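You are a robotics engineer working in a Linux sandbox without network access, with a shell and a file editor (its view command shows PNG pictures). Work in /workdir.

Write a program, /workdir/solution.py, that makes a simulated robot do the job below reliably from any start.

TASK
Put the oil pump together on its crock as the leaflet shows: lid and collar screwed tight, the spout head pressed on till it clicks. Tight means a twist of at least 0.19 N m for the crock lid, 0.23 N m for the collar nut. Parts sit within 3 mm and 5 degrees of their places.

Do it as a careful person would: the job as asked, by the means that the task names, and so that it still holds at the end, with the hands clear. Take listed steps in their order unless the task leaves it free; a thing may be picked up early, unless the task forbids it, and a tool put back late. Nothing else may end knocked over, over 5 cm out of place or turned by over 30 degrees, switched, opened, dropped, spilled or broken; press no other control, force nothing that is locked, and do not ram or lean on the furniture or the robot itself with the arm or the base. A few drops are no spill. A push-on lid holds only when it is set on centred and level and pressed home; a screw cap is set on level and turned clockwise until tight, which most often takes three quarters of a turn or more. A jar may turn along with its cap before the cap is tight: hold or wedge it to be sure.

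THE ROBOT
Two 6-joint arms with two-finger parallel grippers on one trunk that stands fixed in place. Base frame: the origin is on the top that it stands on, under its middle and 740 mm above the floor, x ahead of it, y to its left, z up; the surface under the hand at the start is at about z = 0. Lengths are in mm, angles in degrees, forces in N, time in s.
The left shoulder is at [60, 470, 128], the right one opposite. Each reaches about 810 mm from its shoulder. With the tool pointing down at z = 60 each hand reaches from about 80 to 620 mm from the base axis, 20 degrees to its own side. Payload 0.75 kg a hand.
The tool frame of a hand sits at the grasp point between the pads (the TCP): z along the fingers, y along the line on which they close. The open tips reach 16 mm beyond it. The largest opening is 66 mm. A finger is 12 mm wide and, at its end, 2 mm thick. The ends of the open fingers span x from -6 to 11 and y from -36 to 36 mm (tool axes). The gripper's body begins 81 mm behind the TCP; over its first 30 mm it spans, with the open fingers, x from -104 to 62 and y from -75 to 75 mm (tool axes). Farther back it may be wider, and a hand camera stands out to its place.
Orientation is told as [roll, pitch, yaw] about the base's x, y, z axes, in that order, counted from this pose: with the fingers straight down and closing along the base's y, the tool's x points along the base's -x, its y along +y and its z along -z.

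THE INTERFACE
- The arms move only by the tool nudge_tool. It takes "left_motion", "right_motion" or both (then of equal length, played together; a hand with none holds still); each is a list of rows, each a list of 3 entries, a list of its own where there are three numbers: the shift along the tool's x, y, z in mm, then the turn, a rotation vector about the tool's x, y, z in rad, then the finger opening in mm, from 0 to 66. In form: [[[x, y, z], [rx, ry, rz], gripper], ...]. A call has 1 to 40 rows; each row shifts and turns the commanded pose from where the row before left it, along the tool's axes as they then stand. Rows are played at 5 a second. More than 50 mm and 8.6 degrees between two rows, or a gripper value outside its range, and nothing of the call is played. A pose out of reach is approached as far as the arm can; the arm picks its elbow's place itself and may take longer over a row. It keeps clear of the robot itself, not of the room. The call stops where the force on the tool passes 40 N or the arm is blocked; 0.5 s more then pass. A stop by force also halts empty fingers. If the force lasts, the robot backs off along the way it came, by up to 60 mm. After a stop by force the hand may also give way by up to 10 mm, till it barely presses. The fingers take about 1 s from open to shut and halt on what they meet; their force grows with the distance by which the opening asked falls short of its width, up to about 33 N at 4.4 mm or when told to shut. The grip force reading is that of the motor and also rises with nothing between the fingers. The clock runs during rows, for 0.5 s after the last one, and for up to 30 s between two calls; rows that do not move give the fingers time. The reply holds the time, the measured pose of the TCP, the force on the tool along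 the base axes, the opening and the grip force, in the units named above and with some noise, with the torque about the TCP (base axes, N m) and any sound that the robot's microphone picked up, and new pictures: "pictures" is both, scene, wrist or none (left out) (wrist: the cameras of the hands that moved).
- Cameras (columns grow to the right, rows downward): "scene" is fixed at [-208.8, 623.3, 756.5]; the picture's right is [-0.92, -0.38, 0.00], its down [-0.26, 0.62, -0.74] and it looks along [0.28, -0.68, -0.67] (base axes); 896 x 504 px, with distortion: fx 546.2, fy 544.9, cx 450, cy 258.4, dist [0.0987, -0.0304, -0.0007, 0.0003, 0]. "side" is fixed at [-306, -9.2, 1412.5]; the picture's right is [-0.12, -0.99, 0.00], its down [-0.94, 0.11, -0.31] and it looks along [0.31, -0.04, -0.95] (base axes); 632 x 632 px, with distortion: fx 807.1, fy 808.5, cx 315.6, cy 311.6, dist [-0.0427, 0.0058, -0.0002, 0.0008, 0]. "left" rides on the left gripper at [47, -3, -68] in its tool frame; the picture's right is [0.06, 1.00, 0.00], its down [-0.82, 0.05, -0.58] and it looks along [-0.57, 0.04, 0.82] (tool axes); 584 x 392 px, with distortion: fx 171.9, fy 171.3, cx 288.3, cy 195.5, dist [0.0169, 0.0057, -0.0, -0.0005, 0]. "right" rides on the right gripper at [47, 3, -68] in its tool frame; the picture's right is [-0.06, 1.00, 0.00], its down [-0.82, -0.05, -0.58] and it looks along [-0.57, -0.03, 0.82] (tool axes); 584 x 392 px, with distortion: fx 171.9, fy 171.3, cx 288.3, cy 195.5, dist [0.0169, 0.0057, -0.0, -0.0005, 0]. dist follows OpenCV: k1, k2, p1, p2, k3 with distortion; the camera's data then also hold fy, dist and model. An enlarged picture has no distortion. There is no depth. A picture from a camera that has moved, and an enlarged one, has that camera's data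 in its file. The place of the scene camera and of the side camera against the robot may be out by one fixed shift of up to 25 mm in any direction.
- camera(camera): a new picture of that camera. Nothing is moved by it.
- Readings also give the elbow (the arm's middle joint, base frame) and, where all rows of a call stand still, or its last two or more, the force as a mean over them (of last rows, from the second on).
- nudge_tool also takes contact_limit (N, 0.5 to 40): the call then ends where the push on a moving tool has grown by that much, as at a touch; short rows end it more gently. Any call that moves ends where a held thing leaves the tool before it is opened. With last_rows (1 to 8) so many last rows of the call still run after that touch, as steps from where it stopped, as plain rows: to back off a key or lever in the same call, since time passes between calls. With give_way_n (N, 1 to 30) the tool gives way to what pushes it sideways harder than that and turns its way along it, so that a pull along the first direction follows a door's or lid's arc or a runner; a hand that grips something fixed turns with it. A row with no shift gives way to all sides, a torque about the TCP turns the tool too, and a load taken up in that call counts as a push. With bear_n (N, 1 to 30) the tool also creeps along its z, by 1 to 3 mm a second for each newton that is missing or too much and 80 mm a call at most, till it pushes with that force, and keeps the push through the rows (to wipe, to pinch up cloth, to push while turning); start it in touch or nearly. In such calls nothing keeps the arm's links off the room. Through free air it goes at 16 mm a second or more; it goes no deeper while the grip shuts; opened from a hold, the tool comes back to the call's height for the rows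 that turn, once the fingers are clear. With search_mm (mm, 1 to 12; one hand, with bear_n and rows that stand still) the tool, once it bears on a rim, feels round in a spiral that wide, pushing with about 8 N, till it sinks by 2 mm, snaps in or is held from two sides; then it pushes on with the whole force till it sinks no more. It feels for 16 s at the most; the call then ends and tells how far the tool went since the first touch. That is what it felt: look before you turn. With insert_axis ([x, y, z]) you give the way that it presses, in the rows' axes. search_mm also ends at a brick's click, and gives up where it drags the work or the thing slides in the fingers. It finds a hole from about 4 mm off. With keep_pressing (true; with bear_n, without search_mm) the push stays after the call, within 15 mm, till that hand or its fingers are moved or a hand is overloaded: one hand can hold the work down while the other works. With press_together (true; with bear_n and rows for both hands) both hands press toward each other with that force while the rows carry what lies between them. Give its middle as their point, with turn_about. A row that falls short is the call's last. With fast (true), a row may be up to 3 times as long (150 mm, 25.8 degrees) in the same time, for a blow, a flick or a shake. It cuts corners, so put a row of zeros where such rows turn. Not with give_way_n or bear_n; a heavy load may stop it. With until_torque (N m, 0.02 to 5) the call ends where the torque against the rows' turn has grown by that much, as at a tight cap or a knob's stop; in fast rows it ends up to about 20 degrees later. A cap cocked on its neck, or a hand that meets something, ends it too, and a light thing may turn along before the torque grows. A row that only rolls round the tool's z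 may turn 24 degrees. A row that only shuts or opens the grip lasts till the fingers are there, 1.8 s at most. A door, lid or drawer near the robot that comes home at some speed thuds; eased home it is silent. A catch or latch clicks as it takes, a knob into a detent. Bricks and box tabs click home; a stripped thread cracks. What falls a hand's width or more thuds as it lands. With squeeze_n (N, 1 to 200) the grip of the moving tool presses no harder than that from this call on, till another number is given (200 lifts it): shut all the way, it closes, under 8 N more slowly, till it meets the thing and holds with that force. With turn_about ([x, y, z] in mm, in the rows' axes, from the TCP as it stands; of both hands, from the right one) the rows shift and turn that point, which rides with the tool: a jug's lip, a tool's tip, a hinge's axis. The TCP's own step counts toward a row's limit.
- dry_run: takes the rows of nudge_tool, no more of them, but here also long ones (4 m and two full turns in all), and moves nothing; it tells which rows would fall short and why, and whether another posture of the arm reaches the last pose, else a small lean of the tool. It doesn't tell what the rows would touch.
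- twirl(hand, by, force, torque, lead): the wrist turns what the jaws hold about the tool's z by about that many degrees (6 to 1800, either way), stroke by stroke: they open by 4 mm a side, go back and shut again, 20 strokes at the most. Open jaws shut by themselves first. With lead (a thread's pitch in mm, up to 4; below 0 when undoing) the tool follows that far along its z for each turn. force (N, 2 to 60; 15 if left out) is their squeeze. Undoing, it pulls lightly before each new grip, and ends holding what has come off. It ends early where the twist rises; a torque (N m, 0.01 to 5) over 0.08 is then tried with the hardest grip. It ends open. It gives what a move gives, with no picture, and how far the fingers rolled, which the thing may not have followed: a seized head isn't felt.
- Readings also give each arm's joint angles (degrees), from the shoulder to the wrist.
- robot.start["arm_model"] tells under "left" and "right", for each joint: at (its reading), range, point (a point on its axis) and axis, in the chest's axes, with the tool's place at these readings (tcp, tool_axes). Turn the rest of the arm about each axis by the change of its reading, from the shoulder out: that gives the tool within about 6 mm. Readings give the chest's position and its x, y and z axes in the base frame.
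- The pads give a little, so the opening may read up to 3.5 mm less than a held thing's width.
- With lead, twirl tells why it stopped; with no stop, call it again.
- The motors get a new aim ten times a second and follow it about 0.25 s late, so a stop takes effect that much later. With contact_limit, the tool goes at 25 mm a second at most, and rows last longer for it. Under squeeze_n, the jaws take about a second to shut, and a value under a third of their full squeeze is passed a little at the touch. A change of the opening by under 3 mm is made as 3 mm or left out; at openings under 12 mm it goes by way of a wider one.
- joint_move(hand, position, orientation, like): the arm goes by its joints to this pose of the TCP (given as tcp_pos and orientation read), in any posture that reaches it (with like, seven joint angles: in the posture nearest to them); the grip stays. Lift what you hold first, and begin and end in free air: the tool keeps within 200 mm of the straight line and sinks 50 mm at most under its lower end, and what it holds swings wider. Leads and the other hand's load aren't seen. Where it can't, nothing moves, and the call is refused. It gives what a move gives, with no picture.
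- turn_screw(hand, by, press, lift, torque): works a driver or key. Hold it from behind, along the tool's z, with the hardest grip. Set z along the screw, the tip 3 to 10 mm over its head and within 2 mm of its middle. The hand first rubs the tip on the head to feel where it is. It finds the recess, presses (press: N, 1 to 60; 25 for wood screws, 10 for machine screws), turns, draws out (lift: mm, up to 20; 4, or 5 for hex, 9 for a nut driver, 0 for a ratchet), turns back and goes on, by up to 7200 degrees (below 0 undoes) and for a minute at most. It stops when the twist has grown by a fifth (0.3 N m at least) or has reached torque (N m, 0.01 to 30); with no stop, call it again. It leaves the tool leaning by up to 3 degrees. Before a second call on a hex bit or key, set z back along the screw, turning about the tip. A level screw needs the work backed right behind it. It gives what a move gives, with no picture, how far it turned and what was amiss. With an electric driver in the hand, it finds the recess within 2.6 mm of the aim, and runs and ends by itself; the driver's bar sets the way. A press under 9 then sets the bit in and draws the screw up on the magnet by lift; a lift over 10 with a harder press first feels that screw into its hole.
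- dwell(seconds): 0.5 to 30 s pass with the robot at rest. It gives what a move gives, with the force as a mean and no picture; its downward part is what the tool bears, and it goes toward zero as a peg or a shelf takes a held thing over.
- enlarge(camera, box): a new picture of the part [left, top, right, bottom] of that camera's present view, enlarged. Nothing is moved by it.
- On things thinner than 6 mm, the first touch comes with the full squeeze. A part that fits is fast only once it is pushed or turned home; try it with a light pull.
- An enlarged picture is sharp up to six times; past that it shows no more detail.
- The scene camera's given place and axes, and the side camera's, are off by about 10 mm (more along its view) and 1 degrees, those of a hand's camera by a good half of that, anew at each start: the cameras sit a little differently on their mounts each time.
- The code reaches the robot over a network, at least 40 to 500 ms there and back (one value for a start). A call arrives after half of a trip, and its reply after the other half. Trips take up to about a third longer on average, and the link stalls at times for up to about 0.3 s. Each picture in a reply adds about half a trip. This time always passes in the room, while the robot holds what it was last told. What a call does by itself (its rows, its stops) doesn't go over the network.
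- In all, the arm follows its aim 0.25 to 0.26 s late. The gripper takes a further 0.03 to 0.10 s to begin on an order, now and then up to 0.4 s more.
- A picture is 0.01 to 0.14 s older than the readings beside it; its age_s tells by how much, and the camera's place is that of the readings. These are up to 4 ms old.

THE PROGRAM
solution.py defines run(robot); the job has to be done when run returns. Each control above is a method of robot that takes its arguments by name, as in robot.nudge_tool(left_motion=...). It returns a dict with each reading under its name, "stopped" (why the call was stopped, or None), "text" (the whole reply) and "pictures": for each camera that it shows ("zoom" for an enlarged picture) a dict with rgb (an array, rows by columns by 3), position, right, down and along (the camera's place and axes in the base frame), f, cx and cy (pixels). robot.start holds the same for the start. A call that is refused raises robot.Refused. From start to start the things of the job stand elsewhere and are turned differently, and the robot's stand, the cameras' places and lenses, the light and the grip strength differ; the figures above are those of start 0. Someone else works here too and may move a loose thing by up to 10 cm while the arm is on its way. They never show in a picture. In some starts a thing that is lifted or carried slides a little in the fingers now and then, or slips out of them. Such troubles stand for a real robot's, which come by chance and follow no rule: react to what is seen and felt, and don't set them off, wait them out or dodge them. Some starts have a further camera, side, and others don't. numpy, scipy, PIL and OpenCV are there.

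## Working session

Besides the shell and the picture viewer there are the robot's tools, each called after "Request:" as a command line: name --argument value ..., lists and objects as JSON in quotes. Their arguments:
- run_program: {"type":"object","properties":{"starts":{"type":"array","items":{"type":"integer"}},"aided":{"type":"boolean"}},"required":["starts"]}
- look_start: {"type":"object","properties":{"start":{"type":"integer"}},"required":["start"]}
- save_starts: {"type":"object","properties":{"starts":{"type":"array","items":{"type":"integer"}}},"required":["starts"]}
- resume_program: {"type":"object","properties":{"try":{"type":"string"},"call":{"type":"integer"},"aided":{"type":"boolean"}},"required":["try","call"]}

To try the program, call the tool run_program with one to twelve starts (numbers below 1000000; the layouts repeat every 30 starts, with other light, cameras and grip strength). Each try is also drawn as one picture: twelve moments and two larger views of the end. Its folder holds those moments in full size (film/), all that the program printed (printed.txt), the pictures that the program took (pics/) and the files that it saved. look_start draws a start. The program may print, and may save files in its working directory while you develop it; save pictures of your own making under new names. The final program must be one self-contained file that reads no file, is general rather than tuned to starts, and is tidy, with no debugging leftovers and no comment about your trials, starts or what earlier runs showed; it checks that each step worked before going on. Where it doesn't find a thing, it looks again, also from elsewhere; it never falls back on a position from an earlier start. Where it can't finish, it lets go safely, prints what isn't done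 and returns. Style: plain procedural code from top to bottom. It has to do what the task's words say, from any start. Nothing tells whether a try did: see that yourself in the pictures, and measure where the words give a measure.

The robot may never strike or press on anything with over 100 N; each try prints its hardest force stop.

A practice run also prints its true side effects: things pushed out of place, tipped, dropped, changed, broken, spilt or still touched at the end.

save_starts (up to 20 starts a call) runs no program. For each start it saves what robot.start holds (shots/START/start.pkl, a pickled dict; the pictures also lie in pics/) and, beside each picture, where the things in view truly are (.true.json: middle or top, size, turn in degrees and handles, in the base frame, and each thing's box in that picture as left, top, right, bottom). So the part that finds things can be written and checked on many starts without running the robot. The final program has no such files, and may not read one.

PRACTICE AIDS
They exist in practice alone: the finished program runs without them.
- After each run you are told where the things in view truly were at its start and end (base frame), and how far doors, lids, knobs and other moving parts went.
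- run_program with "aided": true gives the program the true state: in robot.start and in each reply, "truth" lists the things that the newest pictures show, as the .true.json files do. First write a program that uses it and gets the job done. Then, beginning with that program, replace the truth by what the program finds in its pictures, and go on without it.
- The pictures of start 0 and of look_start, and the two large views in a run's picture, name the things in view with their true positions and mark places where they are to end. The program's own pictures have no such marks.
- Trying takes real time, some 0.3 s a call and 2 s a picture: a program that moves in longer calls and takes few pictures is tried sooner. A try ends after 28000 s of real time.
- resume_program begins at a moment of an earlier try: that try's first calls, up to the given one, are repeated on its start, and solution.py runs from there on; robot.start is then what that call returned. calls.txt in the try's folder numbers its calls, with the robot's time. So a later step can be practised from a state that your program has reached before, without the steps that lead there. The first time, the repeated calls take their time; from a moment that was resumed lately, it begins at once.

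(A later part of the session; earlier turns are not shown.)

```bash
cd /workdir && cat src/a_geo.py src/e_move.py
```

```text
import re

import cv2
import numpy as np
from scipy.spatial.transform import Rotation

UP = np.array([0.0, 0.0, 1.0])
SIDE = {"left": 1, "right": -1}
OTHER = {"left": "right", "right": "left"}


class Mishap(Exception):
    """A step that did not work."""


# ---------------------------------------------------------------- geometry

def unit(v):
    return np.asarray(v, float) / (np.linalg.norm(v, axis=-1, keepdims=True) + 1e-12)


def angle(a, b):
    return np.degrees(np.arccos(np.clip(unit(a) @ unit(b), -1, 1)))


def heading(degrees):
    return np.array([np.cos(np.radians(degrees)), np.sin(np.radians(degrees)), 0.0])


def bearing(v):
    return np.degrees(np.arctan2(v[1], v[0]))


def wrap(degrees):
    return (degrees + 180) % 360 - 180


def frame(position=(0, 0, 0), rotation=None):
    pose = np.eye(4)
    pose[:3, 3] = position
    if rotation is not None:
        pose[:3, :3] = rotation
    return pose


def turn(vector):
    """The rotation matrix of a rotation vector in degrees."""
    return cv2.Rodrigues(np.radians(np.asarray(vector, float)))[0]


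def turn_of(rotation):
    return np.degrees(Rotation.from_matrix(rotation).as_rotvec())


def turn_onto(a, b):
    """The shortest rotation that takes direction a to direction b."""
    return turn(unit(np.cross(a, b)) * angle(a, b))


def step(six):
    """A pose from a rotation vector and a shift."""
    return frame(six[3:6], turn(six[:3]))


def step_of(pose):
    return np.r_[turn_of(pose[:3, :3]), pose[:3, 3]]


def inverse(pose):
    return frame(-pose[:3, :3].T @ pose[:3, 3], pose[:3, :3].T)


def carry(pose, points):
    return np.asarray(points, float) @ pose[:3, :3].T + pose[:3, 3]


def shifted(pose, shift):
    return frame(shift) @ pose


def pointing(z, x):
    """Axes with the given z, and with x as near to the given one as can be."""
    z = unit(z)
    y = unit(np.cross(z, x))
    return np.c_[np.cross(y, z), y, z]


def tool_down(position, yaw, lean=0.0):
    """A tool pose with the fingers down, turned by yaw; lean tips them toward the camera's side."""
    return frame(position, turn([0, 0, yaw]) @ turn([0, 180 + lean, 0]))


# ---------------------------------------------------------------- arm kinematics

def make_arm(start, hand):
    """The state of one arm: its geometry, its calibration and what it was last told."""
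    model = start["arm_model"][hand]
    points = np.array(model["point"], float)
    upper, fore = points[3] - points[1], points[5] - points[3]
    picture = start["pictures"][hand]
    arm = {"name": hand, "side": SIDE[hand], "grip": 66.0, "load": None, "cast": np.zeros(3, np.float32),
           "shoulder": points[1] + start["chest position"],
           "links": np.linalg.norm([upper, fore, model["tcp"] - points[5]], axis=1),
           "crook": angle(upper, UP) * np.sign(upper[:2] @ fore[:2]) - model["at"][1],
           "limits": np.array(model["range"], float)[[0, 1, 3, 4, 5, 6]],
           "lag": np.zeros(6), "offsets": np.zeros(6), "mount_error": np.zeros(6), "bias": np.zeros(3)}
    arm["lens"] = {"focal": picture["f"], "centre": np.array([picture["cx"], picture["cy"]]), "dist": None,
                   "size": np.array(picture["rgb"].shape[1::-1])}
    note_readings(arm, start)
    arm["mount"] = inverse(arm["read"]) @ camera_pose(picture)
    return arm


def note_readings(arm, reply):
    hand = arm["name"]
    rotation = Rotation.from_euler("xyz", reply[hand + "_orientation"], degrees=True).as_matrix()
    arm["read"] = frame(reply[hand + "_tcp_pos"] - arm["bias"], rotation @ turn([0, 180, 0]))
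    arm["joints"] = joints_for(arm, arm["read"], np.array(reply[hand + "_joint angles"])[[0, 1, 3, 4, 5, 6]])
    arm["width"] = reply[hand + "_gripper_width"]
    arm["force"] = np.array(reply[hand + "_force"], float)


def arm_points(arm, joints):
    """The elbow, the wrist and the tool's pose at these joint angles."""
    mirror = -arm["side"]
    upper, fore, hand = arm["links"]
    base = turn([0, 0, mirror * joints[0]])
    forearm = base @ turn([0, joints[1] + joints[2], 0])
    elbow = arm["shoulder"] + upper * (base @ turn([0, joints[1] + arm["crook"], 0]))[:, 2]
    wrist = elbow + fore * forearm[:, 2]
    tool = forearm @ turn([0, 0, mirror * joints[3]]) @ turn([0, joints[4], 0]) @ turn([0, 0, mirror * joints[5]])
    return elbow, wrist, frame(wrist + hand * tool[:, 2], tool)


def joints_for(arm, pose, near=None):
    """The joint angles for a tool pose, with the wrist bent down unless near says otherwise."""
    mirror = -arm["side"]
    upper, fore, hand = arm["links"]
    wrist = pose[:3, 3] - hand * pose[:3, 2] - arm["shoulder"]
    reach = np.linalg.norm(wrist)
    corner = np.degrees(np.arccos(np.clip([(upper ** 2 + reach ** 2 - fore ** 2) / (2 * upper * reach),
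                                           (reach ** 2 - upper ** 2 - fore ** 2) / (2 * upper * fore)], -1, 1)))
    lift = angle(wrist, UP) - corner[0] - arm["crook"]
    bend = corner[1] + arm["crook"]
    rest = (turn([0, 0, bearing(wrist)]) @ turn([0, lift + bend, 0])).T @ pose[:3, :3]
    joints = np.array([mirror * bearing(wrist), lift, bend, mirror * bearing(rest[:, 2]), angle(rest[:, 2], UP),
                       mirror * bearing([-rest[2, 0], rest[2, 1]])])
    if near is not None and abs(wrap(joints[3] - near[3])) > 90:
        joints[3:] = wrap(joints[3] + 180), -joints[4], wrap(joints[5] + 180)
    return joints


def true_tool(arm, joints=None):
    """Where the tool truly is at these readings of the joints."""
    return arm_points(arm, (arm["joints"] if joints is None else joints) + arm["offsets"])[2]


# ---------------------------------------------------------------- moving the arms

FRICTION = np.array([0.08, 0.45, 0.14, 0.05, 0.06, 0.08])
RELUCTANCE = np.array([0.5, 1.0, 0.5, 0.5, 0.5, 0.1])
TOOL = np.eye(4)


def reading_for(arm, pose):
    """The joint readings at which the tool truly has this pose."""
    return joints_for(arm, pose) - arm["offsets"]


def row(change, grip):
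    return [change[:3, 3].tolist(), np.radians(turn_of(change[:3, :3])).tolist(), float(grip)]


def pause(arm, count):
    return [row(TOOL, arm["grip"])] * count


def rows_through(arm, goals, pace=35, swing=8):
    """Rows along straight lines through these true poses, turning the way that the joints allow."""
    rows, joints, here = [], arm["joints"], arm["read"]
    for goal in goals:
        final = reading_for(arm, goal)
        begin, end = here[:3, 3], arm_points(arm, final)[2][:3, 3]
        turns = [arm_points(arm, joints + share * (final - joints))[2][:3, :3] for share in np.linspace(0, 1, 17)]
        sweep = 16 * max(np.linalg.norm(turn_of(a.T @ b)) for a, b in zip(turns, turns[1:]))
        count = int(max(np.linalg.norm(end - begin) / pace, sweep / swing)) + 1
        for share in np.arange(1, count + 1) / count:
            pose = frame(begin + share * (end - begin), arm_points(arm, joints + share * (final - joints))[2][:3, :3])
            rows.append(row(inverse(here) @ pose, arm["grip"]))
            here = pose
        arm["lag"] = np.clip(arm["lag"] + final - joints, -FRICTION, FRICTION)
        joints = final
    return rows


def load_pose(arm):
    return true_tool(arm) @ arm["load"]["held"]


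def unload(world, arm):
    """Notes where the held part has left the hand; gives its name."""
    name = arm["load"]["name"]
    world["things"][name], world["last seen"][name] = load_pose(arm), centre_of(name, load_pose(arm))
    arm["load"] = None
    return name


def play(world, rows, **options):
    """Plays rows for one hand or both, in as many calls as it takes; ends at the first stop."""
    count = max(map(len, rows.values()))
    rows = {hand: own + pause(world["arms"][hand], count - len(own)) for hand, own in rows.items()}
    for first in range(0, count, 40):
        reply = world["robot"].nudge_tool(pictures="none", **options,
                                          **{hand + "_motion": own[first:first + 40] for hand, own in rows.items()})
        world["clicked"] |= bool(re.search("heard:.*(snap|click)", reply["text"]))
        for arm in world["arms"].values():
            note_readings(arm, reply)
        for arm in world["arms"].values():
            if arm["load"] and arm["width"] < arm["load"]["width"] / 2:
                raise Mishap(f"the {unload(world, arm)} slipped out of the fingers")
        if reply["stopped"]:
            break
    return reply


def move(world, arm, *goals, pace=35):
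    """Takes the tool through these poses; it comes to rest some millimetres off the last."""
    reply = play(world, {arm["name"]: rows_through(arm, goals, pace) + pause(arm, 1)})
    if reply["stopped"] or np.linalg.norm(miss(arm, goals[-1], TOOL)[3:]) > 30:
        raise Mishap(f"the {arm['name']} hand did not get where it was sent ({reply['stopped']})")


def jog(world, arm, change):
    """Turns the joints by a little; each joint's aim is first taken through its band of friction."""
    change = change / max(1, np.abs(change).sum() / 6, np.abs(change[:3]).sum() / 2.5)
    lag = np.where(np.abs(change) > 0.04, np.sign(change) * FRICTION, 0.7 * arm["lag"])
    aim, before = change + lag - arm["lag"], arm["joints"]
    reply = play(world, {arm["name"]: [row(inverse(arm["read"]) @ arm_points(arm, before + aim)[2], arm["grip"])]
                         + pause(arm, 1)})
    moved = arm["joints"] - before
    arm["lag"] = np.where(np.abs(moved) > 0.15, np.sign(moved) * FRICTION, np.clip(lag + change - moved, -FRICTION, FRICTION))
    return reply


def miss(arm, goal, held, joints=None):
    """How far a frame that rides with the tool is from its goal: a turn and a shift, in the goal's axes."""
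    return step_of(inverse(goal) @ true_tool(arm, joints) @ held)


def correction(arm, goal, held, along):
    """The small change of the joints that best takes a frame on the tool to its goal."""
    error, slack = miss(arm, goal, held), np.array([0.5, 0.5, 1.0, 0.15, 0.15, along / 2])
    slopes = np.array([miss(arm, goal, held, arm["joints"] + 0.01 * axis) - error for axis in np.eye(6)]).T * 100
    scaled = np.vstack([slopes / slack[:, None], np.diag(RELUCTANCE)])
    return -np.linalg.lstsq(scaled, np.r_[error / slack, np.zeros(6)], rcond=None)[0]


def settle(world, arm, goal, held, across, along):
    """Creeps up on a goal until it is met within about so many mm across and along the goal's z."""
    for count in range(-int(np.linalg.norm(miss(arm, goal, held)) / 5), 12):
        error = miss(arm, goal, held)
        if max(np.hypot(*error[3:5]) / across, abs(error[5]) / along, np.abs(error[:3]).max() / 1.5) < 1 + max(count, 0) / 10:
            return
        if jog(world, arm, correction(arm, goal, held, along))["stopped"] or arm["force"][2] > 18:
            jog(world, arm, -correction(arm, goal, held, along))
            break
    if np.linalg.norm(miss(arm, goal, held)[3:]) > 2 + 2 * along:
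        raise Mishap(f"the {arm['name']} hand does not come to rest where it should")


def glide(world, arm, begin, end, held, stride):
    """Creeps along the line between two poses; where something is in the way, it eases off and gives False."""
    way = end[:3, 3] - begin[:3, 3]
    count = max(1, int(np.ceil(np.linalg.norm(way) / stride)))
    for left in np.arange(count)[::-1] / count:
        goal = shifted(end, -left * way)
        stopped = jog(world, arm, correction(arm, goal, held, 0.8))["stopped"]
        error = (goal - true_tool(arm) @ held)[:3, 3]
        behind, aside = error @ unit(way), np.linalg.norm(np.cross(error, unit(way)))
        if stopped or (way[2] < 0 and (max(arm["force"][2], 4) + 1.5 * behind > 16 or aside > 4.5)):
            jog(world, arm, -correction(arm, goal, held, 0.8))
            return False
    return True


def rise(world, arm, height):
    """Lifts the tool straight up, with next to no drift."""
    glide(world, arm, true_tool(arm), shifted(true_tool(arm), height * UP), TOOL, 6)


def lift_off(world, arm, height):
    """Lifts the tool in long strides, which also take up what is left of a push."""
    goal = lifted(arm, true_tool(arm), true_tool(arm)[2, 3] + height)
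    for _ in range(3):
        if true_tool(arm)[2, 3] < goal[2, 3] - height / 2:
            play(world, {arm["name"]: rows_through(arm, [goal], 10) + pause(arm, 1)})


def set_grip(world, arm, opening, squeeze=200):
    arm["grip"] = opening
    play(world, {arm["name"]: pause(arm, 3)}, squeeze_n=squeeze)


def ceiling(arm, tool):
    """The greatest height at which the arm reaches a tool pose that is moved straight up or down."""
    wrist = tool[:3, 3] - arm["links"][2] * tool[:3, 2] - arm["shoulder"]
    return tool[2, 3] - wrist[2] + np.sqrt(max((arm["links"][:2].sum() - 10) ** 2 - wrist[:2] @ wrist[:2], 0))


def lifted(arm, tool, height):
    """A tool pose moved straight up to a height, or as far as the arm's length and its wrist allow."""
    poses = (shifted(tool, gain * UP) for gain in np.arange(min(height, ceiling(arm, tool)) - tool[2, 3], 0, -4))
    return next((pose for pose in poses if reading_for(arm, pose)[4] < arm["limits"][4, 1] - 3), tool)


def tallest(world):
    return max(around(name, pose)[:, 2].max() for name, pose in world["things"].items() if "drums" in SHAPES[name])


def raised(arm, tool, height):
    """A tool pose lifted to a height, or as near as the arm reaches; it leans less if the wrist needs that."""
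    options = []
    for share in (0, 0.3, 0.6, 1):
        pose = lifted(arm, frame(tool[:3, 3], turn(share * turn_of(turn_onto(tool[:3, 2], -UP))) @ tool[:3, :3]), height)
        options.append((max(strain(arm, pose), 6) + share, pose))
    return min(options, key=lambda option: option[0])[1] if height > tool[2, 3] + 20 else options[0][1]


def travel(world, arm, goal):
    """Takes the hand and its load up, across above everything, and down to a pose."""
    ends = true_tool(arm), goal
    points = around(arm["load"]["name"], arm["load"]["held"]) if arm["load"] else FINGER
    hanging = max(-(points @ pose[2, :3]).min() for pose in ends)
    for extra in range(0, 200, 30):
        corners = [raised(arm, pose, max(210, tallest(world) + hanging + 32) + extra) for pose in ends]
        line = np.linspace(corners[0][:3, 3], corners[1][:3, 3], 30) - hanging * UP
        gaps = {name: off_thing(line, name, pose).min() for name, pose in world["things"].items()}
        if gaps["leaflet"] > (60 if arm["load"] else 45) and min(gaps.values()) > 20:
            break
    move(world, arm, *corners, goal, pace=25 if arm["load"] else 35)


def mirrored(arm, position, angles):
    """A pose that is given for the left hand, for either hand."""
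    side = arm["side"]
    rotation = Rotation.from_euler("xyz", np.multiply(angles, [side, 1, side]), degrees=True).as_matrix()
    return frame(np.multiply(position, [1, side, 1]), rotation @ turn([0, 180, 0]))


def park(world, arm):
    """Takes a hand out of the other's way."""
    rest = mirrored(arm, (220, 320, 270), (0, 0, -45))
    if np.linalg.norm(miss(arm, rest, TOOL)[3:]) > 30:
        travel(world, arm, rest)


def outward(arm, point):
    """The yaw of the tool at this place when the wrist is not rolled."""
    return bearing(point - arm["shoulder"])
```

```bash
cd /workdir && cat src/f_look.py src/g_plan.py
```

```text
# ---------------------------------------------------------------- looking

SURVEY = [((260, 180, 300), (0, 0, -45)), ((190, 260, 290), (0, 0, 0)), ((250, 370, 300), (0, 0, -60)),
          ((170, 330, 270), (0, 0, -90)), ((120, 220, 260), (0, 0, -150)), ((40, 230, 300), (0, 0, -100)),
          ((60, 190, 310), (0, 0, -20)), ((160, 220, 250), (25, 0, -45)), ((170, 170, 250), (0, -20, 0)),
          ((170, 200, 250), (0, 0, -90)), ((170, 200, 250), (0, 20, -60))]
WIDE = (120, 0, 464, 230)


def look(world, arm, box):
    reply = world["robot"].enlarge(camera=arm["name"], box=[int(round(edge)) for edge in box])
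    return make_view(reply["pictures"]["zoom"], arm)


def look_at(world, arm, points):
    """An enlarged picture from a hand's camera that holds these points of the room."""
    lens = arm["lens"]
    pixels = project(lens, carry(inverse(true_tool(arm) @ camera_on_tool(arm)), points))
    low, high = np.clip([pixels.min(0), pixels.max(0)], 0, lens["size"])
    size = lens["size"] * np.clip(((high - low) / lens["size"]).max(), 1 / 6, 1)
    corner = np.clip((low + high - size) / 2, 0, lens["size"] - size)
    return look(world, arm, np.r_[corner, corner + size])


def survey(world):
    """Takes both hands over their sides of the table; returns the pictures."""
    arms, views = world["arms"].values(), []
    for arm in arms:
        arm["grip"] = 66
    play(world, {arm["name"]: rows_through(arm, [mirrored(arm, (260, 200, 290), (0, 0, 0))]) for arm in arms})
    for position, angles in SURVEY:
        play(world, {arm["name"]: rows_through(arm, [mirrored(arm, position, angles)]) + pause(arm, 2) for arm in arms})
        views += [look(world, arm, WIDE) for arm in arms]
    return views


def go_over(world, arm, point, height, roll=0, short=0):
    """Takes the open hand over a point, as near to that height as it reaches and short of it by so much."""
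    park(world, world["arms"][OTHER[arm["name"]]])
    out = heading(outward(arm, point))
    if np.hypot(*(point - world["things"]["crock"][:3, 3])[:2]) < 140:
        height = max(height, tallest(world) + 55)
    for distance in np.arange(np.clip((point - arm["shoulder"]) @ out - short, 190, 525), 180, -10):
        tool = tool_down(arm["shoulder"] * [1, 1, 0] + distance * out + height * UP, bearing(out) + roll)
        if off_robot(carry(tool, BODY)).min() > 20:
            break
    arm["grip"] = 66
    travel(world, arm, shifted(tool, min(ceiling(arm, tool) - height, 0) * UP))


def look_around(world, arm, point):
    """Wide pictures of a place on the table from three sides."""
    views = []
    for roll, short in ((0, 90), (70, 50), (-70, 50)):
        go_over(world, arm, point, 290, roll, short)
        views.append(look(world, arm, WIDE))
    return views


def moved_to_seal(view, pose):
    """The pose of a lying rod, shifted to where the view shows the red seal on its piston."""
    shifts = np.array([(x, y, 0.0) for x in range(-30, 31) for y in range(-30, 31)])
    red = mean_over([view], "red", carry(pose, 7.5 * UP) + 8 * UP + shifts)
    return shifted(pose, np.average(shifts, 0, red ** 4 + 1e-9))


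def close_fits(world, view, name, pose):
    """Scores and poses for a thing that a close view may show at about this pose, or leaning, or turned over."""
    fits, starts = [], [(0.1 * (name == "collar" and is_lying(pose)), pose)]
    if name == "spring":
        fits.append(fit_coil(world, view, pose))
        eye, centre = eye_pose(view)[:3, 3], centre_of(name, fits[0][1])
        starts = [(0, frame(centre + (eye - centre) * 14 / (eye - centre)[2] - 25.5 * UP) if is_lying(pose) else pose)]
    elif name in ("barrel", "rod") and is_lying(pose):
        starts += [(0.1, pose @ other) for other in (frame(8 * UP), frame(-8 * UP), end_for_end(name))]
        if name == "rod":
            fits += [fit_resting(world, [view], name, moved_to_seal(view, pose), [4, 3, 2, 1, 0.7][k:]) for k in (0, 2)]
    elif name in ("barrel", "rod"):
        starts += [(0.1, frame(pose[:3, 3], turn(22 * heading(degrees)))) for degrees in range(0, 360, 45)]
    elif name in ("collar", "spout"):
        starts.append((0.1 + starts[0][0], pose @ end_for_end(name)))
    for doubt, start in starts:
        slide, _ = refit([view], [(name, start)], frame(start[:3, 3]), [0.01] * 3 + [5, 5, 0.05], [8, 6, 4, 2])
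        for guess, reaches in ((slide @ start, [2, 1, 0.7]), (start, [8, 6, 4, 3, 2, 1, 0.7])):
            score, fitted = fit_resting(world, [view], name, guess, reaches)
            fits.append((score - doubt, fitted))
    return fits


def confirm(world, arm, name, pose):
    """Looks closely at where a thing is thought to be; notes its pose if it is there."""
    for _ in range(2):
        centre, reach = centre_of(name, pose), 50 if name == "spring" else 0
        ring = [centre + reach * heading(degrees) for degrees in ALL_ROUND]
        fits = close_fits(world, look_at(world, arm, np.vstack([around(name, pose, 15), ring])), name, pose)
        score, pose = max(fits, key=lambda fit: fit[0] - misplaced(world, name, fit[1]))
        if score < 0.3 or np.linalg.norm(centre_of(name, pose) - centre) < 10:
            break
    if score > SEEN_LOOSE[name]:
        world["things"][name] = pose
    else:
        world["things"].pop(name, None)
    return name in world["things"]


def arm_for(world, name, point):
    """The arm that works on a thing at this place."""
    usual = world["arms"]["right" if name in ON_GREEN else "left"]
    return usual if point[1] * usual["side"] > -130 else world["arms"][OTHER[usual["name"]]]


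def guesses(world, name, near):
    """Poses that a thing may have, from ever wider searches."""
    if name in world["things"]:
        yield world["things"][name]
    yield from search(world, look_around(world, arm_for(world, name, near), near), name, near, 180, {})[:3]
    for arm in world["arms"].values():
        park(world, arm)
    views = survey(world)
    for hand in sorted(SIDE, key=lambda hand: -SIDE[hand] * near[1]):
        yield from search(world, views_of(views, hand), name, np.array([200, 260 * SIDE[hand], 0]), 320, {})[:3]


def find(world, name):
    """Finds a loose thing; gives the arm whose hand is now over it."""
    near = world["last seen"][name]
    if near[2] > 90:
        world["things"].pop(name, None)
    for pose in guesses(world, name, near):
        arm = arm_for(world, name, pose[:3, 3])
        go_over(world, arm, centre_of(name, pose), 210)
        if confirm(world, arm, name, pose):
            world["last seen"][name] = centre_of(name, world["things"][name])
            return arm
    raise Mishap(f"the {name} is nowhere to be seen")


# ---------------------------------------------------------------- planning

# How a part may be pinched: at which height of its axis, how far beyond the TCP, its width there and a price.
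# Where the width is the spring's length, it is taken by its ends.
PINCHES = {"lid": [(28.5, 8, 54, 0), (28.5, 11, 54, 3)],
           "collar": [(13, 8, 50.4, 0), (14, 11, 50.4, 3)],
           "barrel": [(116, 5, 40, 0), (94, 6, 31.2, 2), (82, 6, 31.2, 4), (94, 12, 31.2, 6), (65, 12, 31.2, 14),
                      (35, 12, 31.2, 25)],
           "ball": [(9, 10, 18, 0), (9, 13, 18, 3)],
           "spring": [(44, 8, 23, 0), (44, 11, 23, 1), (46, 13, 23, 4), (30, 12, 23, 12), (26, 12, 51, 10)],
           "rod": [(82, 8, 12, 0), (82, 13, 12, 3), (60, 13, 12, 12), (44, 13, 12, 18), (27, 13, 12, 25)],
           "spout": [(24.5, 4, 44, 0), (24.5, 11, 44, 4), (7, 11, 35.4, 10)]}
BODY = np.array([(x, y, -81) for x in range(-44, 39, 20) for y in range(-75, 76, 25)]
                + [(x, y, z) for x in np.linspace(-104, 62, 8) for y in (-27, 27) for z in (-88, -169)]
                + [(62, y, -62) for y in (-21, 21)]
                + [50 * heading(degrees) + z * UP for degrees in range(0, 360, 45) for z in (-130, -220)])
HOPELESS = 200


def finger_points(opening):
    """Points on the edges of both fingers, in the tool's frame."""
    edges = np.vstack([FINGER[:4] + share * (FINGER[4:] - FINGER[:4]) for share in (0, 0.1, 0.2, 0.35, 0.5, 0.75, 1)])
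    one = np.vstack([edges, (edges[::2] + edges[1::2]) / 2]) + [0, opening / 2, 0]
    return np.vstack([one, one * [1, -1, 1]])


def crowding(things, tools, points, wanted):
    """For each tool pose, a price for these points of the hand having less than the wanted room."""
    points = np.einsum("nij,kj->nki", tools[:, :3, :3], points) + tools[:, None, :3, 3]
    gaps = [points[..., 2], off_robot(points, 12)] + [off_thing(points, name, pose) for name, pose in things.items()]
    lacking = np.maximum(1 - np.min(gaps, 2) / wanted, 0)
    return (10 * lacking ** 2 + 60 * lacking ** 8 + HOPELESS * (lacking > 1)).sum(0)


def strain(arm, tool):
    """A price for the arm's posture at this pose of the tool."""
    joints = reading_for(arm, tool)
    spare = arm["links"][:2].sum() - np.linalg.norm(tool[:3, 3] - arm["links"][2] * tool[:3, 2] - arm["shoulder"])
    leeway = np.min([joints - arm["limits"][:, 0], arm["limits"][:, 1] - joints], 0)
    if spare < 4 or leeway.min() < 6 or ceiling(arm, tool) < 180:
        return HOPELESS
    excess = np.maximum([(joints[2] - 145) / 5, (40 - joints[4]) / 10, (16 - leeway[4]) / 5, (25 - spare) / 10], 0)
    return (joints[3] / 60) ** 2 + (joints[5] / 150) ** 2 + excess @ excess


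def can_reach(world, arm, tool):
    """Asks the robot whether it would come down to this pose, with a little to spare beside its own base."""
    tool = shifted(tool, -4 * heading(outward(arm, tool[:3, 3])))
    rows = rows_through(dict(arm), [shifted(tool, (210 - tool[2, 3]) * UP), backed(tool, 55), tool], 150, 30)
    return arm["name"] + " hand would fall short" not in world["robot"].dry_run(**{arm["name"] + "_motion": rows})


def backed(tool, distance):
    return tool @ frame(-distance * UP)


def beside(name, pose, held):
    """A pose of a held part from which the hand's camera sees past it to where it would be in this pose."""
    camera_side = unit((carry(pose @ inverse(held), [62, 0, -68]) - pose[:3, 3]) * [1, 1, 0])
    return shifted(pose, 8 * UP - (SHAPES[name]["bounds"][0] + 12) * camera_side)


def blindness(arm, name, held):
    """A price for the hand's camera not having the opening in view, or a finger or the flange hiding the part's foot."""
    camera = inverse(held) @ camera_on_tool(arm)
    pixel = project(arm["lens"], carry(inverse(beside(name, TOOL, held) @ camera), -30 * UP))
    if not 10 < pixel[1] < arm["lens"]["size"][1] - 10 or abs(held[1, 2]) > 0.7:
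        return HOPELESS
    return 25 * (name == "barrel" and np.hypot(*camera[:2, 3]) < 30)


def others_than(world, name):
    return {other: pose for other, pose in world["things"].items() if other != name}


def plan_entry(world, arm, name, held):
    """How to hold a part just over the opening that it goes into; gives a price and the part's pose."""
    yaws = [SPOUT_YAW] if name == "spout" else ALL_ROUND
    poses = np.array([frame(mouth_for(world, name) + HOVER * UP, turn([0, 0, yaw])) for yaw in yaws])
    tools, asides = poses @ inverse(held), np.array([beside(name, pose, held) for pose in poses]) @ inverse(held)
    prices = np.max([crowding(others_than(world, name), at, BODY, 20) for at in (shifted(tools, -15 * UP), asides)], 0)
    prices += [strain(arm, tool) + strain(arm, aside) for tool, aside in zip(tools, asides)]
    return prices.min() + blindness(arm, name, held), poses[prices.argmin()]


def free_spot(world, arm):
    """The roomiest place near the middle of the board on an arm's side."""
    name = BOARD_OF[arm["name"]]
    board = world["things"][name]
    spots = carry(board, [(x, y, BOARD_TOP) for x in range(-60, 61, 15) for y in range(-40, 41, 10)])
    room = [off_others(world, spots + 5 * UP, None)]
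    room += [np.linalg.norm(spots - carry(board, [x, y, 0]), axis=1) + 30 for x, y, _, _ in SHAPES[name]["holders"]]
    return spots[np.min(room, 0).argmax()]


def rest_options(world, arm, name, grasp, route):
    """The poses in which a held part may be set down on the board, "upright" or "lying", and a price for each."""
    held, others = grasp["held"], others_than(world, name)
    attitude = np.eye(3) if route == "upright" else pointing(held[:3, 2] * held[2, 2] - UP, held[:3, 2]).T @ held[:3, :3]
    poses = np.array([frame(rotation=turn([0, 0, yaw]) @ attitude) @ inverse(middle_of(name)) for yaw in ALL_ROUND])
    height = -around(name, poses[0])[:, 2].min()
    poses = shifted(poses, free_spot(world, arm) + height * UP)
    tools = poses @ inverse(held)
    prices = crowding(others, shifted(poses, 8 * UP), around(name, TOOL), 8) + crowding(others, tools, BODY, 20)
    prices += crowding(others, tools, finger_points(grasp["opening"]), 3) + [strain(arm, tool) for tool in tools]
    return poses, prices + (route == "lying") * max(height - SHAPES[name]["bounds"][0], 0)


def grasp_options(world, arm, name):
    """The ways to grasp a part, each with a price for how it suits the part, the arm and the room around it."""
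    things, options = world["things"], []
    pose = things[name]
    ends = [TOOL, end_for_end(name)] if name == "spring" and is_lying(pose) else [TOOL]
    for height, depth, width, price in PINCHES[name]:
        endwise = name == "spring" and width == SHAPES[name]["bounds"][1]
        leans = [90] if endwise else range(-156, 157, 12) if is_lying(pose) else range(-48, 73, 12)
        ways = [(end, spin, lean) for end in ends for spin in ALL_ROUND for lean in leans
                if (pose @ end @ tool_down(UP, spin, lean))[2, 2] < -0.3]
        if not ways:
            continue
        leans = np.array([lean for _, _, lean in ways])
        offset = step([0, 0, 90 * endwise, 0, 0, 0]) @ frame([-1 if name in TWIST else -3, 0, -depth])
        grasps = [tool_down(height * UP, spin, lean) @ offset for _, spin, lean in ways]
        tools = np.array([pose @ end @ grasp for (end, _, _), grasp in zip(ways, grasps)])
        tilts = np.degrees(np.arccos(np.clip(-tools[:, 2, 2], -1, 1)))
        prices = price + (tilts / 30) ** 2 + (leans / np.where(leans > 0, 30, 20)) ** 2 + 10 * tools[:, 2, 1] ** 2
        prices += (4 if name in TWIST else 2) * (leans != 0)
        prices += crowding(things, tools, BODY, 20) + crowding(things, backed(tools, 55), BODY, 20)
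        prices += crowding(things, tools, finger_points(width + 2), 3)
        openings = np.minimum([width + 24, width + 12], 66)
        rooms = np.array([extra + sum(crowding(things, backed(tools, back), finger_points(opening), 6) for back in (0, 25))
                          for opening, extra in zip(openings, (0, 2))])
        prices += rooms.min(0)
        for k in np.nonzero(prices < HOPELESS)[0]:
            price = prices[k] + strain(arm, tools[k]) + strain(arm, backed(tools[k], 55))
            price += sum(doubt for tool, doubt in world["tried"] if np.linalg.norm(step_of(inverse(tool) @ tools[k])) < 25)
            options.append({"price": price, "tool": tools[k], "held": inverse(grasps[k]), "end": ways[k][0],
                            "height": height, "width": width, "opening": openings[rooms[:, k].argmin()]})
    return sorted((option for option in options if option["price"] < HOPELESS), key=lambda option: option["price"])


def plan_route(world, arm, name, grasp, detours):
    """Where a part can go from a grasp, and at what price: "straight" to its place, or first onto the board."""
    prices = {"straight": plan_entry(world, arm, name, grasp["held"])[0]}
    for route, extra in (("upright", 15), ("lying", 30 + 20 * detours)):
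        if min(prices.values()) > extra and (route == "upright" or is_lying(world["things"][name])):
            prices[route] = extra + rest_options(world, arm, name, grasp, route)[1].min()
    return min((price, route) for route, price in prices.items())


def plan_grasp(world, arm, name, detours):
    """The best grasp that the arm can reach; its price is hopeless if there is none."""
    options = grasp_options(world, arm, name)
    for first in range(0, min(len(options), 400), 80):
        batch = options[first:first + 80]
        for option in batch:
            price, option["route"] = plan_route(world, arm, name, option, detours)
            option["price"] += price
        for option in sorted(batch, key=lambda option: option["price"])[:50]:
            if option["price"] < HOPELESS and can_reach(world, arm, option["tool"]):
                return option
    return {"price": HOPELESS}


def plan_rest(world, arm, name, route):
    """The pose in which to set the held part down, so that it is easily taken up again."""
    choices = []
    for pose, price in list(zip(*rest_options(world, arm, name, arm["load"], route)))[::3 if route == "lying" else 1]:
        if route == "lying" and price < HOPELESS:
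            then = dict(world, things=world["things"] | {name: pose})
            price += min([option["price"] + plan_route(then, arm, name, option, 9)[0]
                          for option in grasp_options(then, arm, name)[:20]] + [100])
        choices.append((price, pose))
    price, pose = min(choices, key=lambda choice: choice[0])
    if price > HOPELESS:
        raise Mishap(f"there is no room to set the {name} down")
    return pose
```

```bash
cd /workdir && cat src/h_job.py src/i_stack.py src/c_shapes.py
```

```text
# ---------------------------------------------------------------- handling the parts

def check_grip(arm, name, width):
    if not width - 5 < arm["width"] < width + 1:
        raise Mishap(f"the fingers did not close on the {name}")


def check_place(world, arm, name):
    """Takes a last look at a part before it is grasped; gives its pose.

    Seen at a slant, a lying spring shows its ends poorly, so only its shift sideways is taken from this look."""
    things = world["things"]
    before = things[name]
    if not confirm(world, arm, name, before):
        raise Mishap(f"the {name} is no longer where it was")
    shift, axis = centre_of(name, things[name]) - centre_of(name, before), before[:3, 2]
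    if name == "spring" and is_lying(before) and np.linalg.norm(shift) < 15 and angle(axis, things[name][:3, 2]) < 20:
        things[name] = shifted(before, (shift - axis * (shift @ axis)) * [1, 1, 0])
    if np.linalg.norm(step_of(inverse(before @ middle_of(name)) @ things[name] @ middle_of(name))) > 12:
        raise Mishap(f"the {name} has moved")
    return things[name]


def take(world, arm, name, plan):
    """Grasps a part as planned and lifts it a little."""
    things, arm["grip"] = world["things"], plan["opening"]
    world["tried"].append((plan["tool"], 4))
    travel(world, arm, backed(plan["tool"], 55))
    pose = check_place(world, arm, name) @ plan["end"]
    tool = pose @ inverse(plan["held"])
    settle(world, arm, backed(tool, 40), TOOL, 3, 6)
    if not (glide(world, arm, backed(tool, 40), backed(tool, 8), TOOL, 6) and glide(world, arm, backed(tool, 8), tool, TOOL, 3)):
        world["tried"].append((plan["tool"], 20))
        world["stack seen by"] = None
        raise Mishap(f"something is in the way of the fingers at the {name}")
    for higher in (0, 2, 4):
        settle(world, arm, backed(tool, higher), TOOL, 1.0, 1.0)
        set_grip(world, arm, 0, SQUEEZE[name])
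        if arm["width"] < plan["width"] + 1:
            break
        set_grip(world, arm, plan["opening"])
    check_grip(arm, name, plan["width"])
    held = inverse(true_tool(arm)) @ pose
    held[1, 3] -= carry(held, plan["height"] * UP)[1]
    arm["load"] = dict(plan, name=name, held=held, grasped=held, home=pose)
    del things[name]
    rise(world, arm, 24)


def let_go(world, arm):
    """Opens the fingers and takes them up off the part."""
    opening = arm["load"]["opening"]
    unload(world, arm)
    set_grip(world, arm, opening)
    rise(world, arm, 30)


def see_load(arm, view):
    """Finds how the held part sits in the fingers, in which it may have slid or swung.

    The spring's coil shows its distance poorly, so its axis is taken to pass where it was pinched."""
    load, tool = arm["load"], true_tool(arm, view["joints"])
    shape, held, about, deviations = load["name"], load["held"], TOOL, [1, 4, 2, 2, 0.5, 2]
    if shape == "ball":
        shape, deviations = "held ball", [0.01] * 3 + [2, 0.1, 2]
    elif shape == "spring":
        held, deviations = load["grasped"], [1, 4, 0.01, 0.01, 0.5, 2]
        about = frame(carry(held, load["height"] * UP), pointing(held[:3, 2], np.cross([0, 1, 0.01], held[:3, 2])))
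    fits = []
    for swing, slide in [(0, 0)] + [(swing, slide) for swing in (0, -20, -10, 10, 20) for slide in (0, 7)]:
        pose = tool @ frame(8 * UP) @ step([0, swing, 0, 0, 0, slide - 8]) @ held
        reaches = [2, 1, 0.5] if len(fits) == 1 else [6, 4, 3, 2, 1, 0.5]
        change, support = refit([view], [(shape, pose)], tool @ about, deviations, reaches)
        fits.append((support - 0.05 * bool(swing or slide), change @ pose))
        if max(fit[0] for fit in fits[:2]) > 0.6:
            break
    load["held"] = inverse(tool) @ max(fits, key=lambda fit: fit[0])[1]


def put_down(world, arm, pose):
    """Sets the held part down in this pose and takes the hand away."""
    load = arm["load"]
    travel(world, arm, shifted(pose, 40 * UP) @ inverse(load["held"]))
    see_load(arm, look_at(world, arm, around(load["name"], load_pose(arm), 10)))
    settle(world, arm, shifted(pose, 30 * UP), load["held"], 2, 4)
    if glide(world, arm, shifted(pose, 30 * UP), shifted(pose, 6 * UP), load["held"], 6):
        glide(world, arm, shifted(pose, 6 * UP), shifted(pose, -4 * UP), load["held"], 2)
    let_go(world, arm)


def choose_grasp(world, name, detours):
    """Finds a part; gives the arm and the grasp for it. The other arm steps in if it has a much easier grasp."""
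    arm = find(world, name)
    plan, other = plan_grasp(world, arm, name, detours), world["arms"][OTHER[arm["name"]]]
    if plan["price"] > 35:
        park(world, arm)
        if plan_grasp(world, other, name, detours)["price"] < plan["price"] - 15:
            see_stack(world, other)
            go_over(world, other, centre_of(name, world["things"][name]), 210)
            if not confirm(world, other, name, world["things"][name]):
                raise Mishap(f"the {other['name']} hand does not see the {name}")
            arm, plan = other, plan_grasp(world, other, name, detours)
    if plan["price"] >= HOPELESS:
        raise Mishap(f"there is no room to grasp the {name}")
    return arm, plan


def fetch(world, name):
    """Gets a part into a hand in a way that suits its place, by way of the board if need be; gives the arm."""
    for detours in range(4):
        arm, plan = choose_grasp(world, name, detours)
        take(world, arm, name, plan)
        if plan["route"] == "straight":
            return arm
        put_down(world, arm, plan_rest(world, arm, name, plan["route"]))
    raise Mishap(f"the {name} can't be held as its place needs")


# ---------------------------------------------------------------- watching the stack of parts on the crock

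def mouth_for(world, name):
    """The middle of the top of what a part goes into or over."""
    return top_of(STEPS[name][1], world["things"][STEPS[name][1]])


def on_axis(world, height):
    """The point of the crock's axis at this height above its foot."""
    return world["things"]["crock"][:3, 3] + height * UP


def seat_of(world, name):
    return frame(on_axis(world, STEPS[name][0]), turn([0, 0, SPOUT_YAW]))


def showing(world, but=None):
    """The things of the stack that can be seen, with their poses."""
    return [(name, world["things"][name]) for name in world["stack"] if name not in (*INSIDE, but)]


def move_stack(world, change):
    for name in world["stack"]:
        world["things"][name] = change @ world["things"][name]


def fit_stack(world, view, reaches, hiders=(), toppings=((),)):
    """Moves the stack to where a view shows it, with the best suited of these further parts; tells whether it does."""
    fits = []
    for shift in [TOOL] + [frame(0.8 * reaches[0] * heading(degrees)) for degrees in range(0, 360, 90)]:
        for topping in toppings:
            parts = [(name, shift @ pose) for name, pose in [*showing(world), *topping]]
            change, support = refit([view], parts, parts[0][1], [0.01] * 3 + [reaches[0]] * 2 + [2], reaches, hiders)
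            fits.append((change @ shift, support))
        change, support = max(fits, key=lambda fit: fit[1])
        if support > 0.62:
            break
    if support > 0.48:
        move_stack(world, change)
        world["last seen"]["crock"] = on_axis(world, 0)
    return support > 0.48


def see_stack(world, arm, newcomer=None):
    """Finds the stack with an empty hand; gives the picture. A newcomer is a part that may be on top of it."""
    things, before = world["things"], world["last seen"]["crock"]
    for guess in guesses(world, "lid" if "lid" in world["stack"] else "crock", before):
        move_stack(world, frame(np.r_[guess[:2, 3], 1] - on_axis(world, 0)))
        toppings = [[(newcomer, shifted(seat_of(world, newcomer), over * UP))] for over in (0, 8) if newcomer]
        go_over(world, arm, on_axis(world, 0), 215, short=20)
        view = look_at(world, arm, np.vstack([around(*thing, 12) for thing in sum(toppings, showing(world))]))
        if fit_stack(world, view, [12, 10, 8, 6, 4, 2, 1], (), [(), *toppings]):
            world["stack seen by"] = arm["name"]
            return view
        move_stack(world, frame(before - things["crock"][:3, 3]))
    raise Mishap("the crock is nowhere to be seen")


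def light_on_rings(view, pose, height, radii):
    """The brightness all round some circles about a thing's axis."""
    rings = [[radius * heading(degrees) + height * UP for degrees in ALL_ROUND] for radius in radii]
    return mean_over([view], "log", carry(pose, rings)).mean(-1)


def sign_in_barrel(world, arm, name):
    """Looks straight down the barrel; tells how clearly a part shows there, with 1 as the mark.

    The ball is light within a dark rim, where the empty seat is dark; the spring's top turn glints."""
    barrel = world["things"]["barrel"]
    over = top_of("barrel", barrel) + 65 * UP
    tool = tool_down(over, outward(arm, over) + 90 * arm["side"]) @ frame(arm["mount"][:3, 3] * [-1, -1, 0])
    travel(world, arm, tool)
    settle(world, arm, tool, TOOL, 2, 6)
    view = look_at(world, arm, around("barrel", barrel, 6))
    change, _ = refit([view], [("barrel", barrel)], barrel, [0.01] * 3 + [3, 3, 1], [4, 3, 2, 1], showing(world, "barrel"))
    flange = light_on_rings(view, change @ barrel, 120, np.arange(15.5, 18.5, 0.5))
    if np.ptp(np.percentile(flange[flange > 2.7], [4, 96])) > 0.3:
        raise Mishap("something sticks out of the barrel")
    if name == "ball":
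        light = light_on_rings(view, change @ barrel, 12, np.arange(1, 13, 0.5))
        return (np.median(light[:7]) - np.percentile(light[12:], 10)) / 0.4
    light = light_on_rings(view, change @ barrel, 74, np.arange(7, 14, 0.25))
    return np.percentile((light[5:-5] - np.maximum(light[:-10], light[10:])).max(0), 75) / 0.3


def turned_to_tube(view, pose):
    """The pose of an upright spout head, turned to where the view shows its red tube."""
    ways = np.array([heading(degrees) for degrees in range(0, 360, 2)])
    spokes = pose[:3, 3] + 26 * UP + ways[:, None] * np.arange(34, 68, 3)[:, None]
    return frame(pose[:3, 3], turn([0, 0, bearing(mean_over([view], "red", spokes).mean(1) ** 4 @ ways)]))


def is_on_stack(world, arm, name):
    """Looks whether a part is on the stack, at its seat or above it; if so, notes its pose.

    The white barrel shows few edges, so its flange must also stand out from the dark lid."""
    things, stack = world["things"], world["stack"]
    if name in stack:
        stack.remove(name)
    view = see_stack(world, arm, None if name in INSIDE else name)
    pose = seat_of(world, name)
    if name in INSIDE:
        there = sign_in_barrel(world, arm, name) > 1
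    else:
        pose = turned_to_tube(view, pose) if name == "spout" else pose
        poses = [shifted(pose, height * UP) for height in (0, 4, 8, max(things[name][2, 3] - pose[2, 3], 12))]
        fits = [(*refit([view], [(name, pose)], pose, [2, 2, 4, 1, 1, 4], reaches, showing(world)), pose)
                for pose in poses for reaches in ([4, 3, 2, 1, 0.5], [1.5, 1, 0.5])]
        change, support, pose = max(fits, key=lambda fit: fit[1] + 0.05 * (fit[2] is poses[0]))
        pose, there = change @ pose, support > SEEN_STACKED[name]
        if name == "barrel":
            flange, lid = light_on_rings(view, pose, 120, [16, 18]), light_on_rings(view, things["lid"], 18, [40, 45])
            there = there and np.median(flange) > np.median(lid) + 0.3
        if there:
            fit_stack(world, view, [2, 1], [(name, pose)])
    if there:
        things[name] = pose
        stack.append(name)
    return there


def off_seat(world, name):
    """How far a part of the stack is from its seat: a turn and a shift."""
    seat, pose = seat_of(world, name), world["things"][name]
    return np.r_[turn_of(turn_onto(UP, pose[:3, 2]))[:2], wrap(bearing(pose[:3, 0]) - SPOUT_YAW) * (name == "spout"),
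                 (pose - seat)[:3, 3]]


def is_home(world, name):
    error = off_seat(world, name)
    height = 1.5 if name == "spout" and not world["clicked"] else 7 if name == "rod" else 3.5
    return np.abs(error[:3]).max() < 4 and abs(error[5]) < height


# ---------------------------------------------------------------- the things and the gripper

BOARD_TOP, BOARD_ROUNDING = 8.0, 1.5
FINGER = np.array([[8.5, 0, 16], [-1.4, 0, 16], [8.5, 1.56, 16], [-1.4, 1.56, 16],
                   [22.7, 0, -55], [-14, 0, -55], [22.7, 33.1, -55], [-14, 33.1, -55]])
SHAPES = {
    "blue": {"kind": "board", "half": (130, 100), "cue": "blue", "colour": (-0.25, 0.01, 0.24), "holders": []},
    "green": {"kind": "board", "half": (120, 90), "cue": "green", "colour": (-0.15, 0.18, -0.03),
              "holders": [(-50, -40, 16.5, 20), (65, 45, 16.5, 18), (-50, 45, 11, 11.5), (65, -40, 20.5, 30)]},
    "leaflet": {"kind": "leaflet", "half": 210, "rise": np.array([134.0, 0, 265]), "depth": 193, "cue": "log",
                "bounds": (60, 0)},
    "crock": lathe([(0, 0), (54, 0), (54, 3), (58, 5), (58, 82), (55.2, 89.2), (45.8, 92.8), (46.2, 106), (44.2, 108),
                    (40, 108), (39, 89.5), (50, 80), (50, 10), (0, 10)], (1, 2, 11, 12)),
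    "lid": lathe([(47, 0), (51, 0), (51.3, 14.4), (50.9, 17.5), (27.2, 18), (26.9, 33), (20.5, 32.5), (20.6, 44.9),
                  (19.6, 46), (17.4, 46), (17.7, 36), (17, 12), (47, 12)], (0, 11, 12)),
    "collar": lathe([(21.9, 0), (25, 0), (25.2, 22.5), (8.2, 22.5), (6.6, 20.7), (6.6, 18.9), (8.2, 17.7), (21, 17.7),
                     (21, 1.1)], (7,)),
    "barrel": lathe([(0, 0), (12.6, 0), (15.6, 4), (15.6, 112.5), (20, 112.5), (20, 120), (13.7, 120), (12.4, 116),
                     (12.4, 10), (0, 10)], (8,)),
    "rod": lathe([(0, 0), (12, 0), (12, 6), (12, 9), (12, 14), (6, 14), (6, 92), (4.5, 95), (0, 95)]),
    "spring": lathe([(9.9, 1), (11.5, 1), (11.5, 51), (9.9, 51)], (0,)),
    "ball": dict(lathe([(0, 0), (6.4, 2.6), (9, 9), (6.4, 15.4), (0, 18)]), kind="ball", cue="grey", disc=(6.5, 12)),
    "spout": dict(lathe([(0, 0), (17.7, 0), (17.7, 13.8), (22, 20), (22, 29), (18, 33), (0, 33)]),
                  tube=np.array([[22, 0, 24], [69.7, 0, 24], [79.4, 0, 9.2]]), bore=4.3),
}
# At rest, the ball's rim mirrors the table and only the grey disc inside it stands out; in the fingers its rim shows.
SHAPES["held ball"] = dict(SHAPES["ball"], cue="log", disc=(9, 9))

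# The parts in the leaflet's order: the height at which each ends up, what it goes into or over, and how far it must
# have gone past the top of that before it is let go, if the fingers can follow so far.
STEPS = {"lid": (94, "crock", 3.5), "barrel": (28, "lid", 25), "ball": (31, "barrel", 25), "spring": (52, "barrel", 25),
         "rod": (104, "barrel", 25), "collar": (131, "rod", 56), "spout": (185, "rod", 2.5)}
TWIST, PITCH = {"lid": 0.19, "collar": 0.23}, {"lid": 4, "collar": 3}
# The least score with which a part counts as seen, loose on the table and on the stack.
SEEN_LOOSE = {"lid": 0.62, "barrel": 0.65, "ball": 0.4, "spring": 0.72, "rod": 0.7, "collar": 0.66, "spout": 0.8}
SEEN_STACKED = {"lid": 0.42, "barrel": 0.35, "rod": 0.47, "collar": 0.55, "spout": 0.48}
SQUEEZE = {"lid": 200, "barrel": 22, "ball": 12, "spring": 20, "rod": 25, "collar": 200, "spout": 200}
ON_BLUE, ON_GREEN = ("spout", "lid", "collar"), ("barrel", "rod", "spring", "ball")
INSIDE = ("ball", "spring")
SPOUT_YAW = 179
HOVER = 7

# The ways in which a thing may rest: its roll, its pitch, the height of its middle and the yaws worth trying.
ALL_ROUND = range(0, 360, 10)
RESTS = {
    "leaflet": [(0, 0, 0, range(-30, 31, 2))],
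    "crock": [(0, 0, 54, [0])],
    "lid": [(0, 0, 23, [0])],
    "lid on the crock": [(0, 0, 117, [0])],
    "collar": [(0, 0, 11, [0]), (180, 0, 11, [0]), (0, 90, 25, range(0, 180, 10))],
    "ball": [(0, 0, 9, [0])],
    "barrel": [(0, 0, 60, [0]), (0, 88, 15, ALL_ROUND)],
    "rod": [(0, 0, 47.5, [0]), (0, 94, 9, ALL_ROUND)],
    "spring": [(0, 0, 25.5, [0]), (0, 90, 11.5, range(0, 180, 10))],
    "spout": [(0, 0, 16.5, ALL_ROUND), (180, 0, 16.5, ALL_ROUND), (80, 0, 20, ALL_ROUND), (-80, 0, 20, ALL_ROUND)],
}


def middle_of(name):
    return frame(SHAPES[name]["bounds"][1] / 2 * UP)


def centre_of(name, pose):
    return (pose @ middle_of(name))[:3, 3]


def top_of(name, pose):
    return carry(pose, SHAPES[name]["bounds"][1] * UP)


def is_lying(pose):
    return pose[2, 2] < 0.8


def end_for_end(name):
    return middle_of(name) @ step([180, 0, 0, 0, 0, 0]) @ inverse(middle_of(name))


def around(name, pose, margin=0):
    """Points that enclose a thing with a margin."""
    radius, height = SHAPES[name]["bounds"]
    ring = np.array([(radius + margin) * heading(degrees) for degrees in range(0, 360, 30)])
    return carry(pose, np.vstack([ring + z * UP for z in np.linspace(0, height, 5)] + [SHAPES[name].get("tube", ring)]))


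def off_drum(points, radius, bottom, top):
    """The distance of points from an upright cylinder; below zero inside it."""
    out = np.hypot(points[..., 0], points[..., 1]) - radius
    over = np.maximum(points[..., 2] - top, bottom - points[..., 2])
    return np.hypot(np.maximum(out, 0), np.maximum(over, 0)) + np.minimum(np.maximum(out, over), 0)


def off_line(points, begin, end):
    share = np.clip((points - begin) @ (end - begin) / np.sum((end - begin) ** 2), 0, 1)
    return np.linalg.norm(points - begin - share[..., None] * (end - begin), axis=-1)


def off_thing(points, name, pose):
    """The distance of points from a thing."""
    shape, local = SHAPES[name], carry(inverse(pose), points)
    x, y, z = np.moveaxis(local, -1, 0)
    if shape["kind"] == "board":
        gaps = [np.maximum(np.maximum(abs(x) - shape["half"][0], abs(y) - shape["half"][1]), z - BOARD_TOP)]
        gaps += [off_drum(local - [hx, hy, 0], radius, 0, top) for hx, hy, radius, top in shape["holders"]]
    elif shape["kind"] == "leaflet":
        front = local @ unit(np.cross(shape["rise"], [0, 1, 0]))
        gaps = [np.max([front, abs(y) - shape["half"], x - shape["depth"], z - shape["rise"][2]], 0)]
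    else:
        gaps = [off_drum(local, *drum) for drum in shape["drums"]]
    if "tube" in shape:
        gaps += [off_line(local, *ends) - shape["bore"] for ends in zip(shape["tube"], shape["tube"][1:])]
    return np.min(gaps, 0)


def off_robot(points, spread=0):
    """The distance of points from the camera mast and the arms' bases, these made wider by spread."""
    gaps = [off_drum(points, 50, 0, 60), off_line(points, np.zeros(3), np.array([-330.0, 0, 1200])) - 30]
    for side in (-1, 1):
        local = points - [60, 470 * side, 0]
        gaps += [off_drum(local, 100 + spread, 0, 42 + spread), off_drum(local, 52 + spread, 0, 120 + spread)]
    return np.min(gaps, 0)
```

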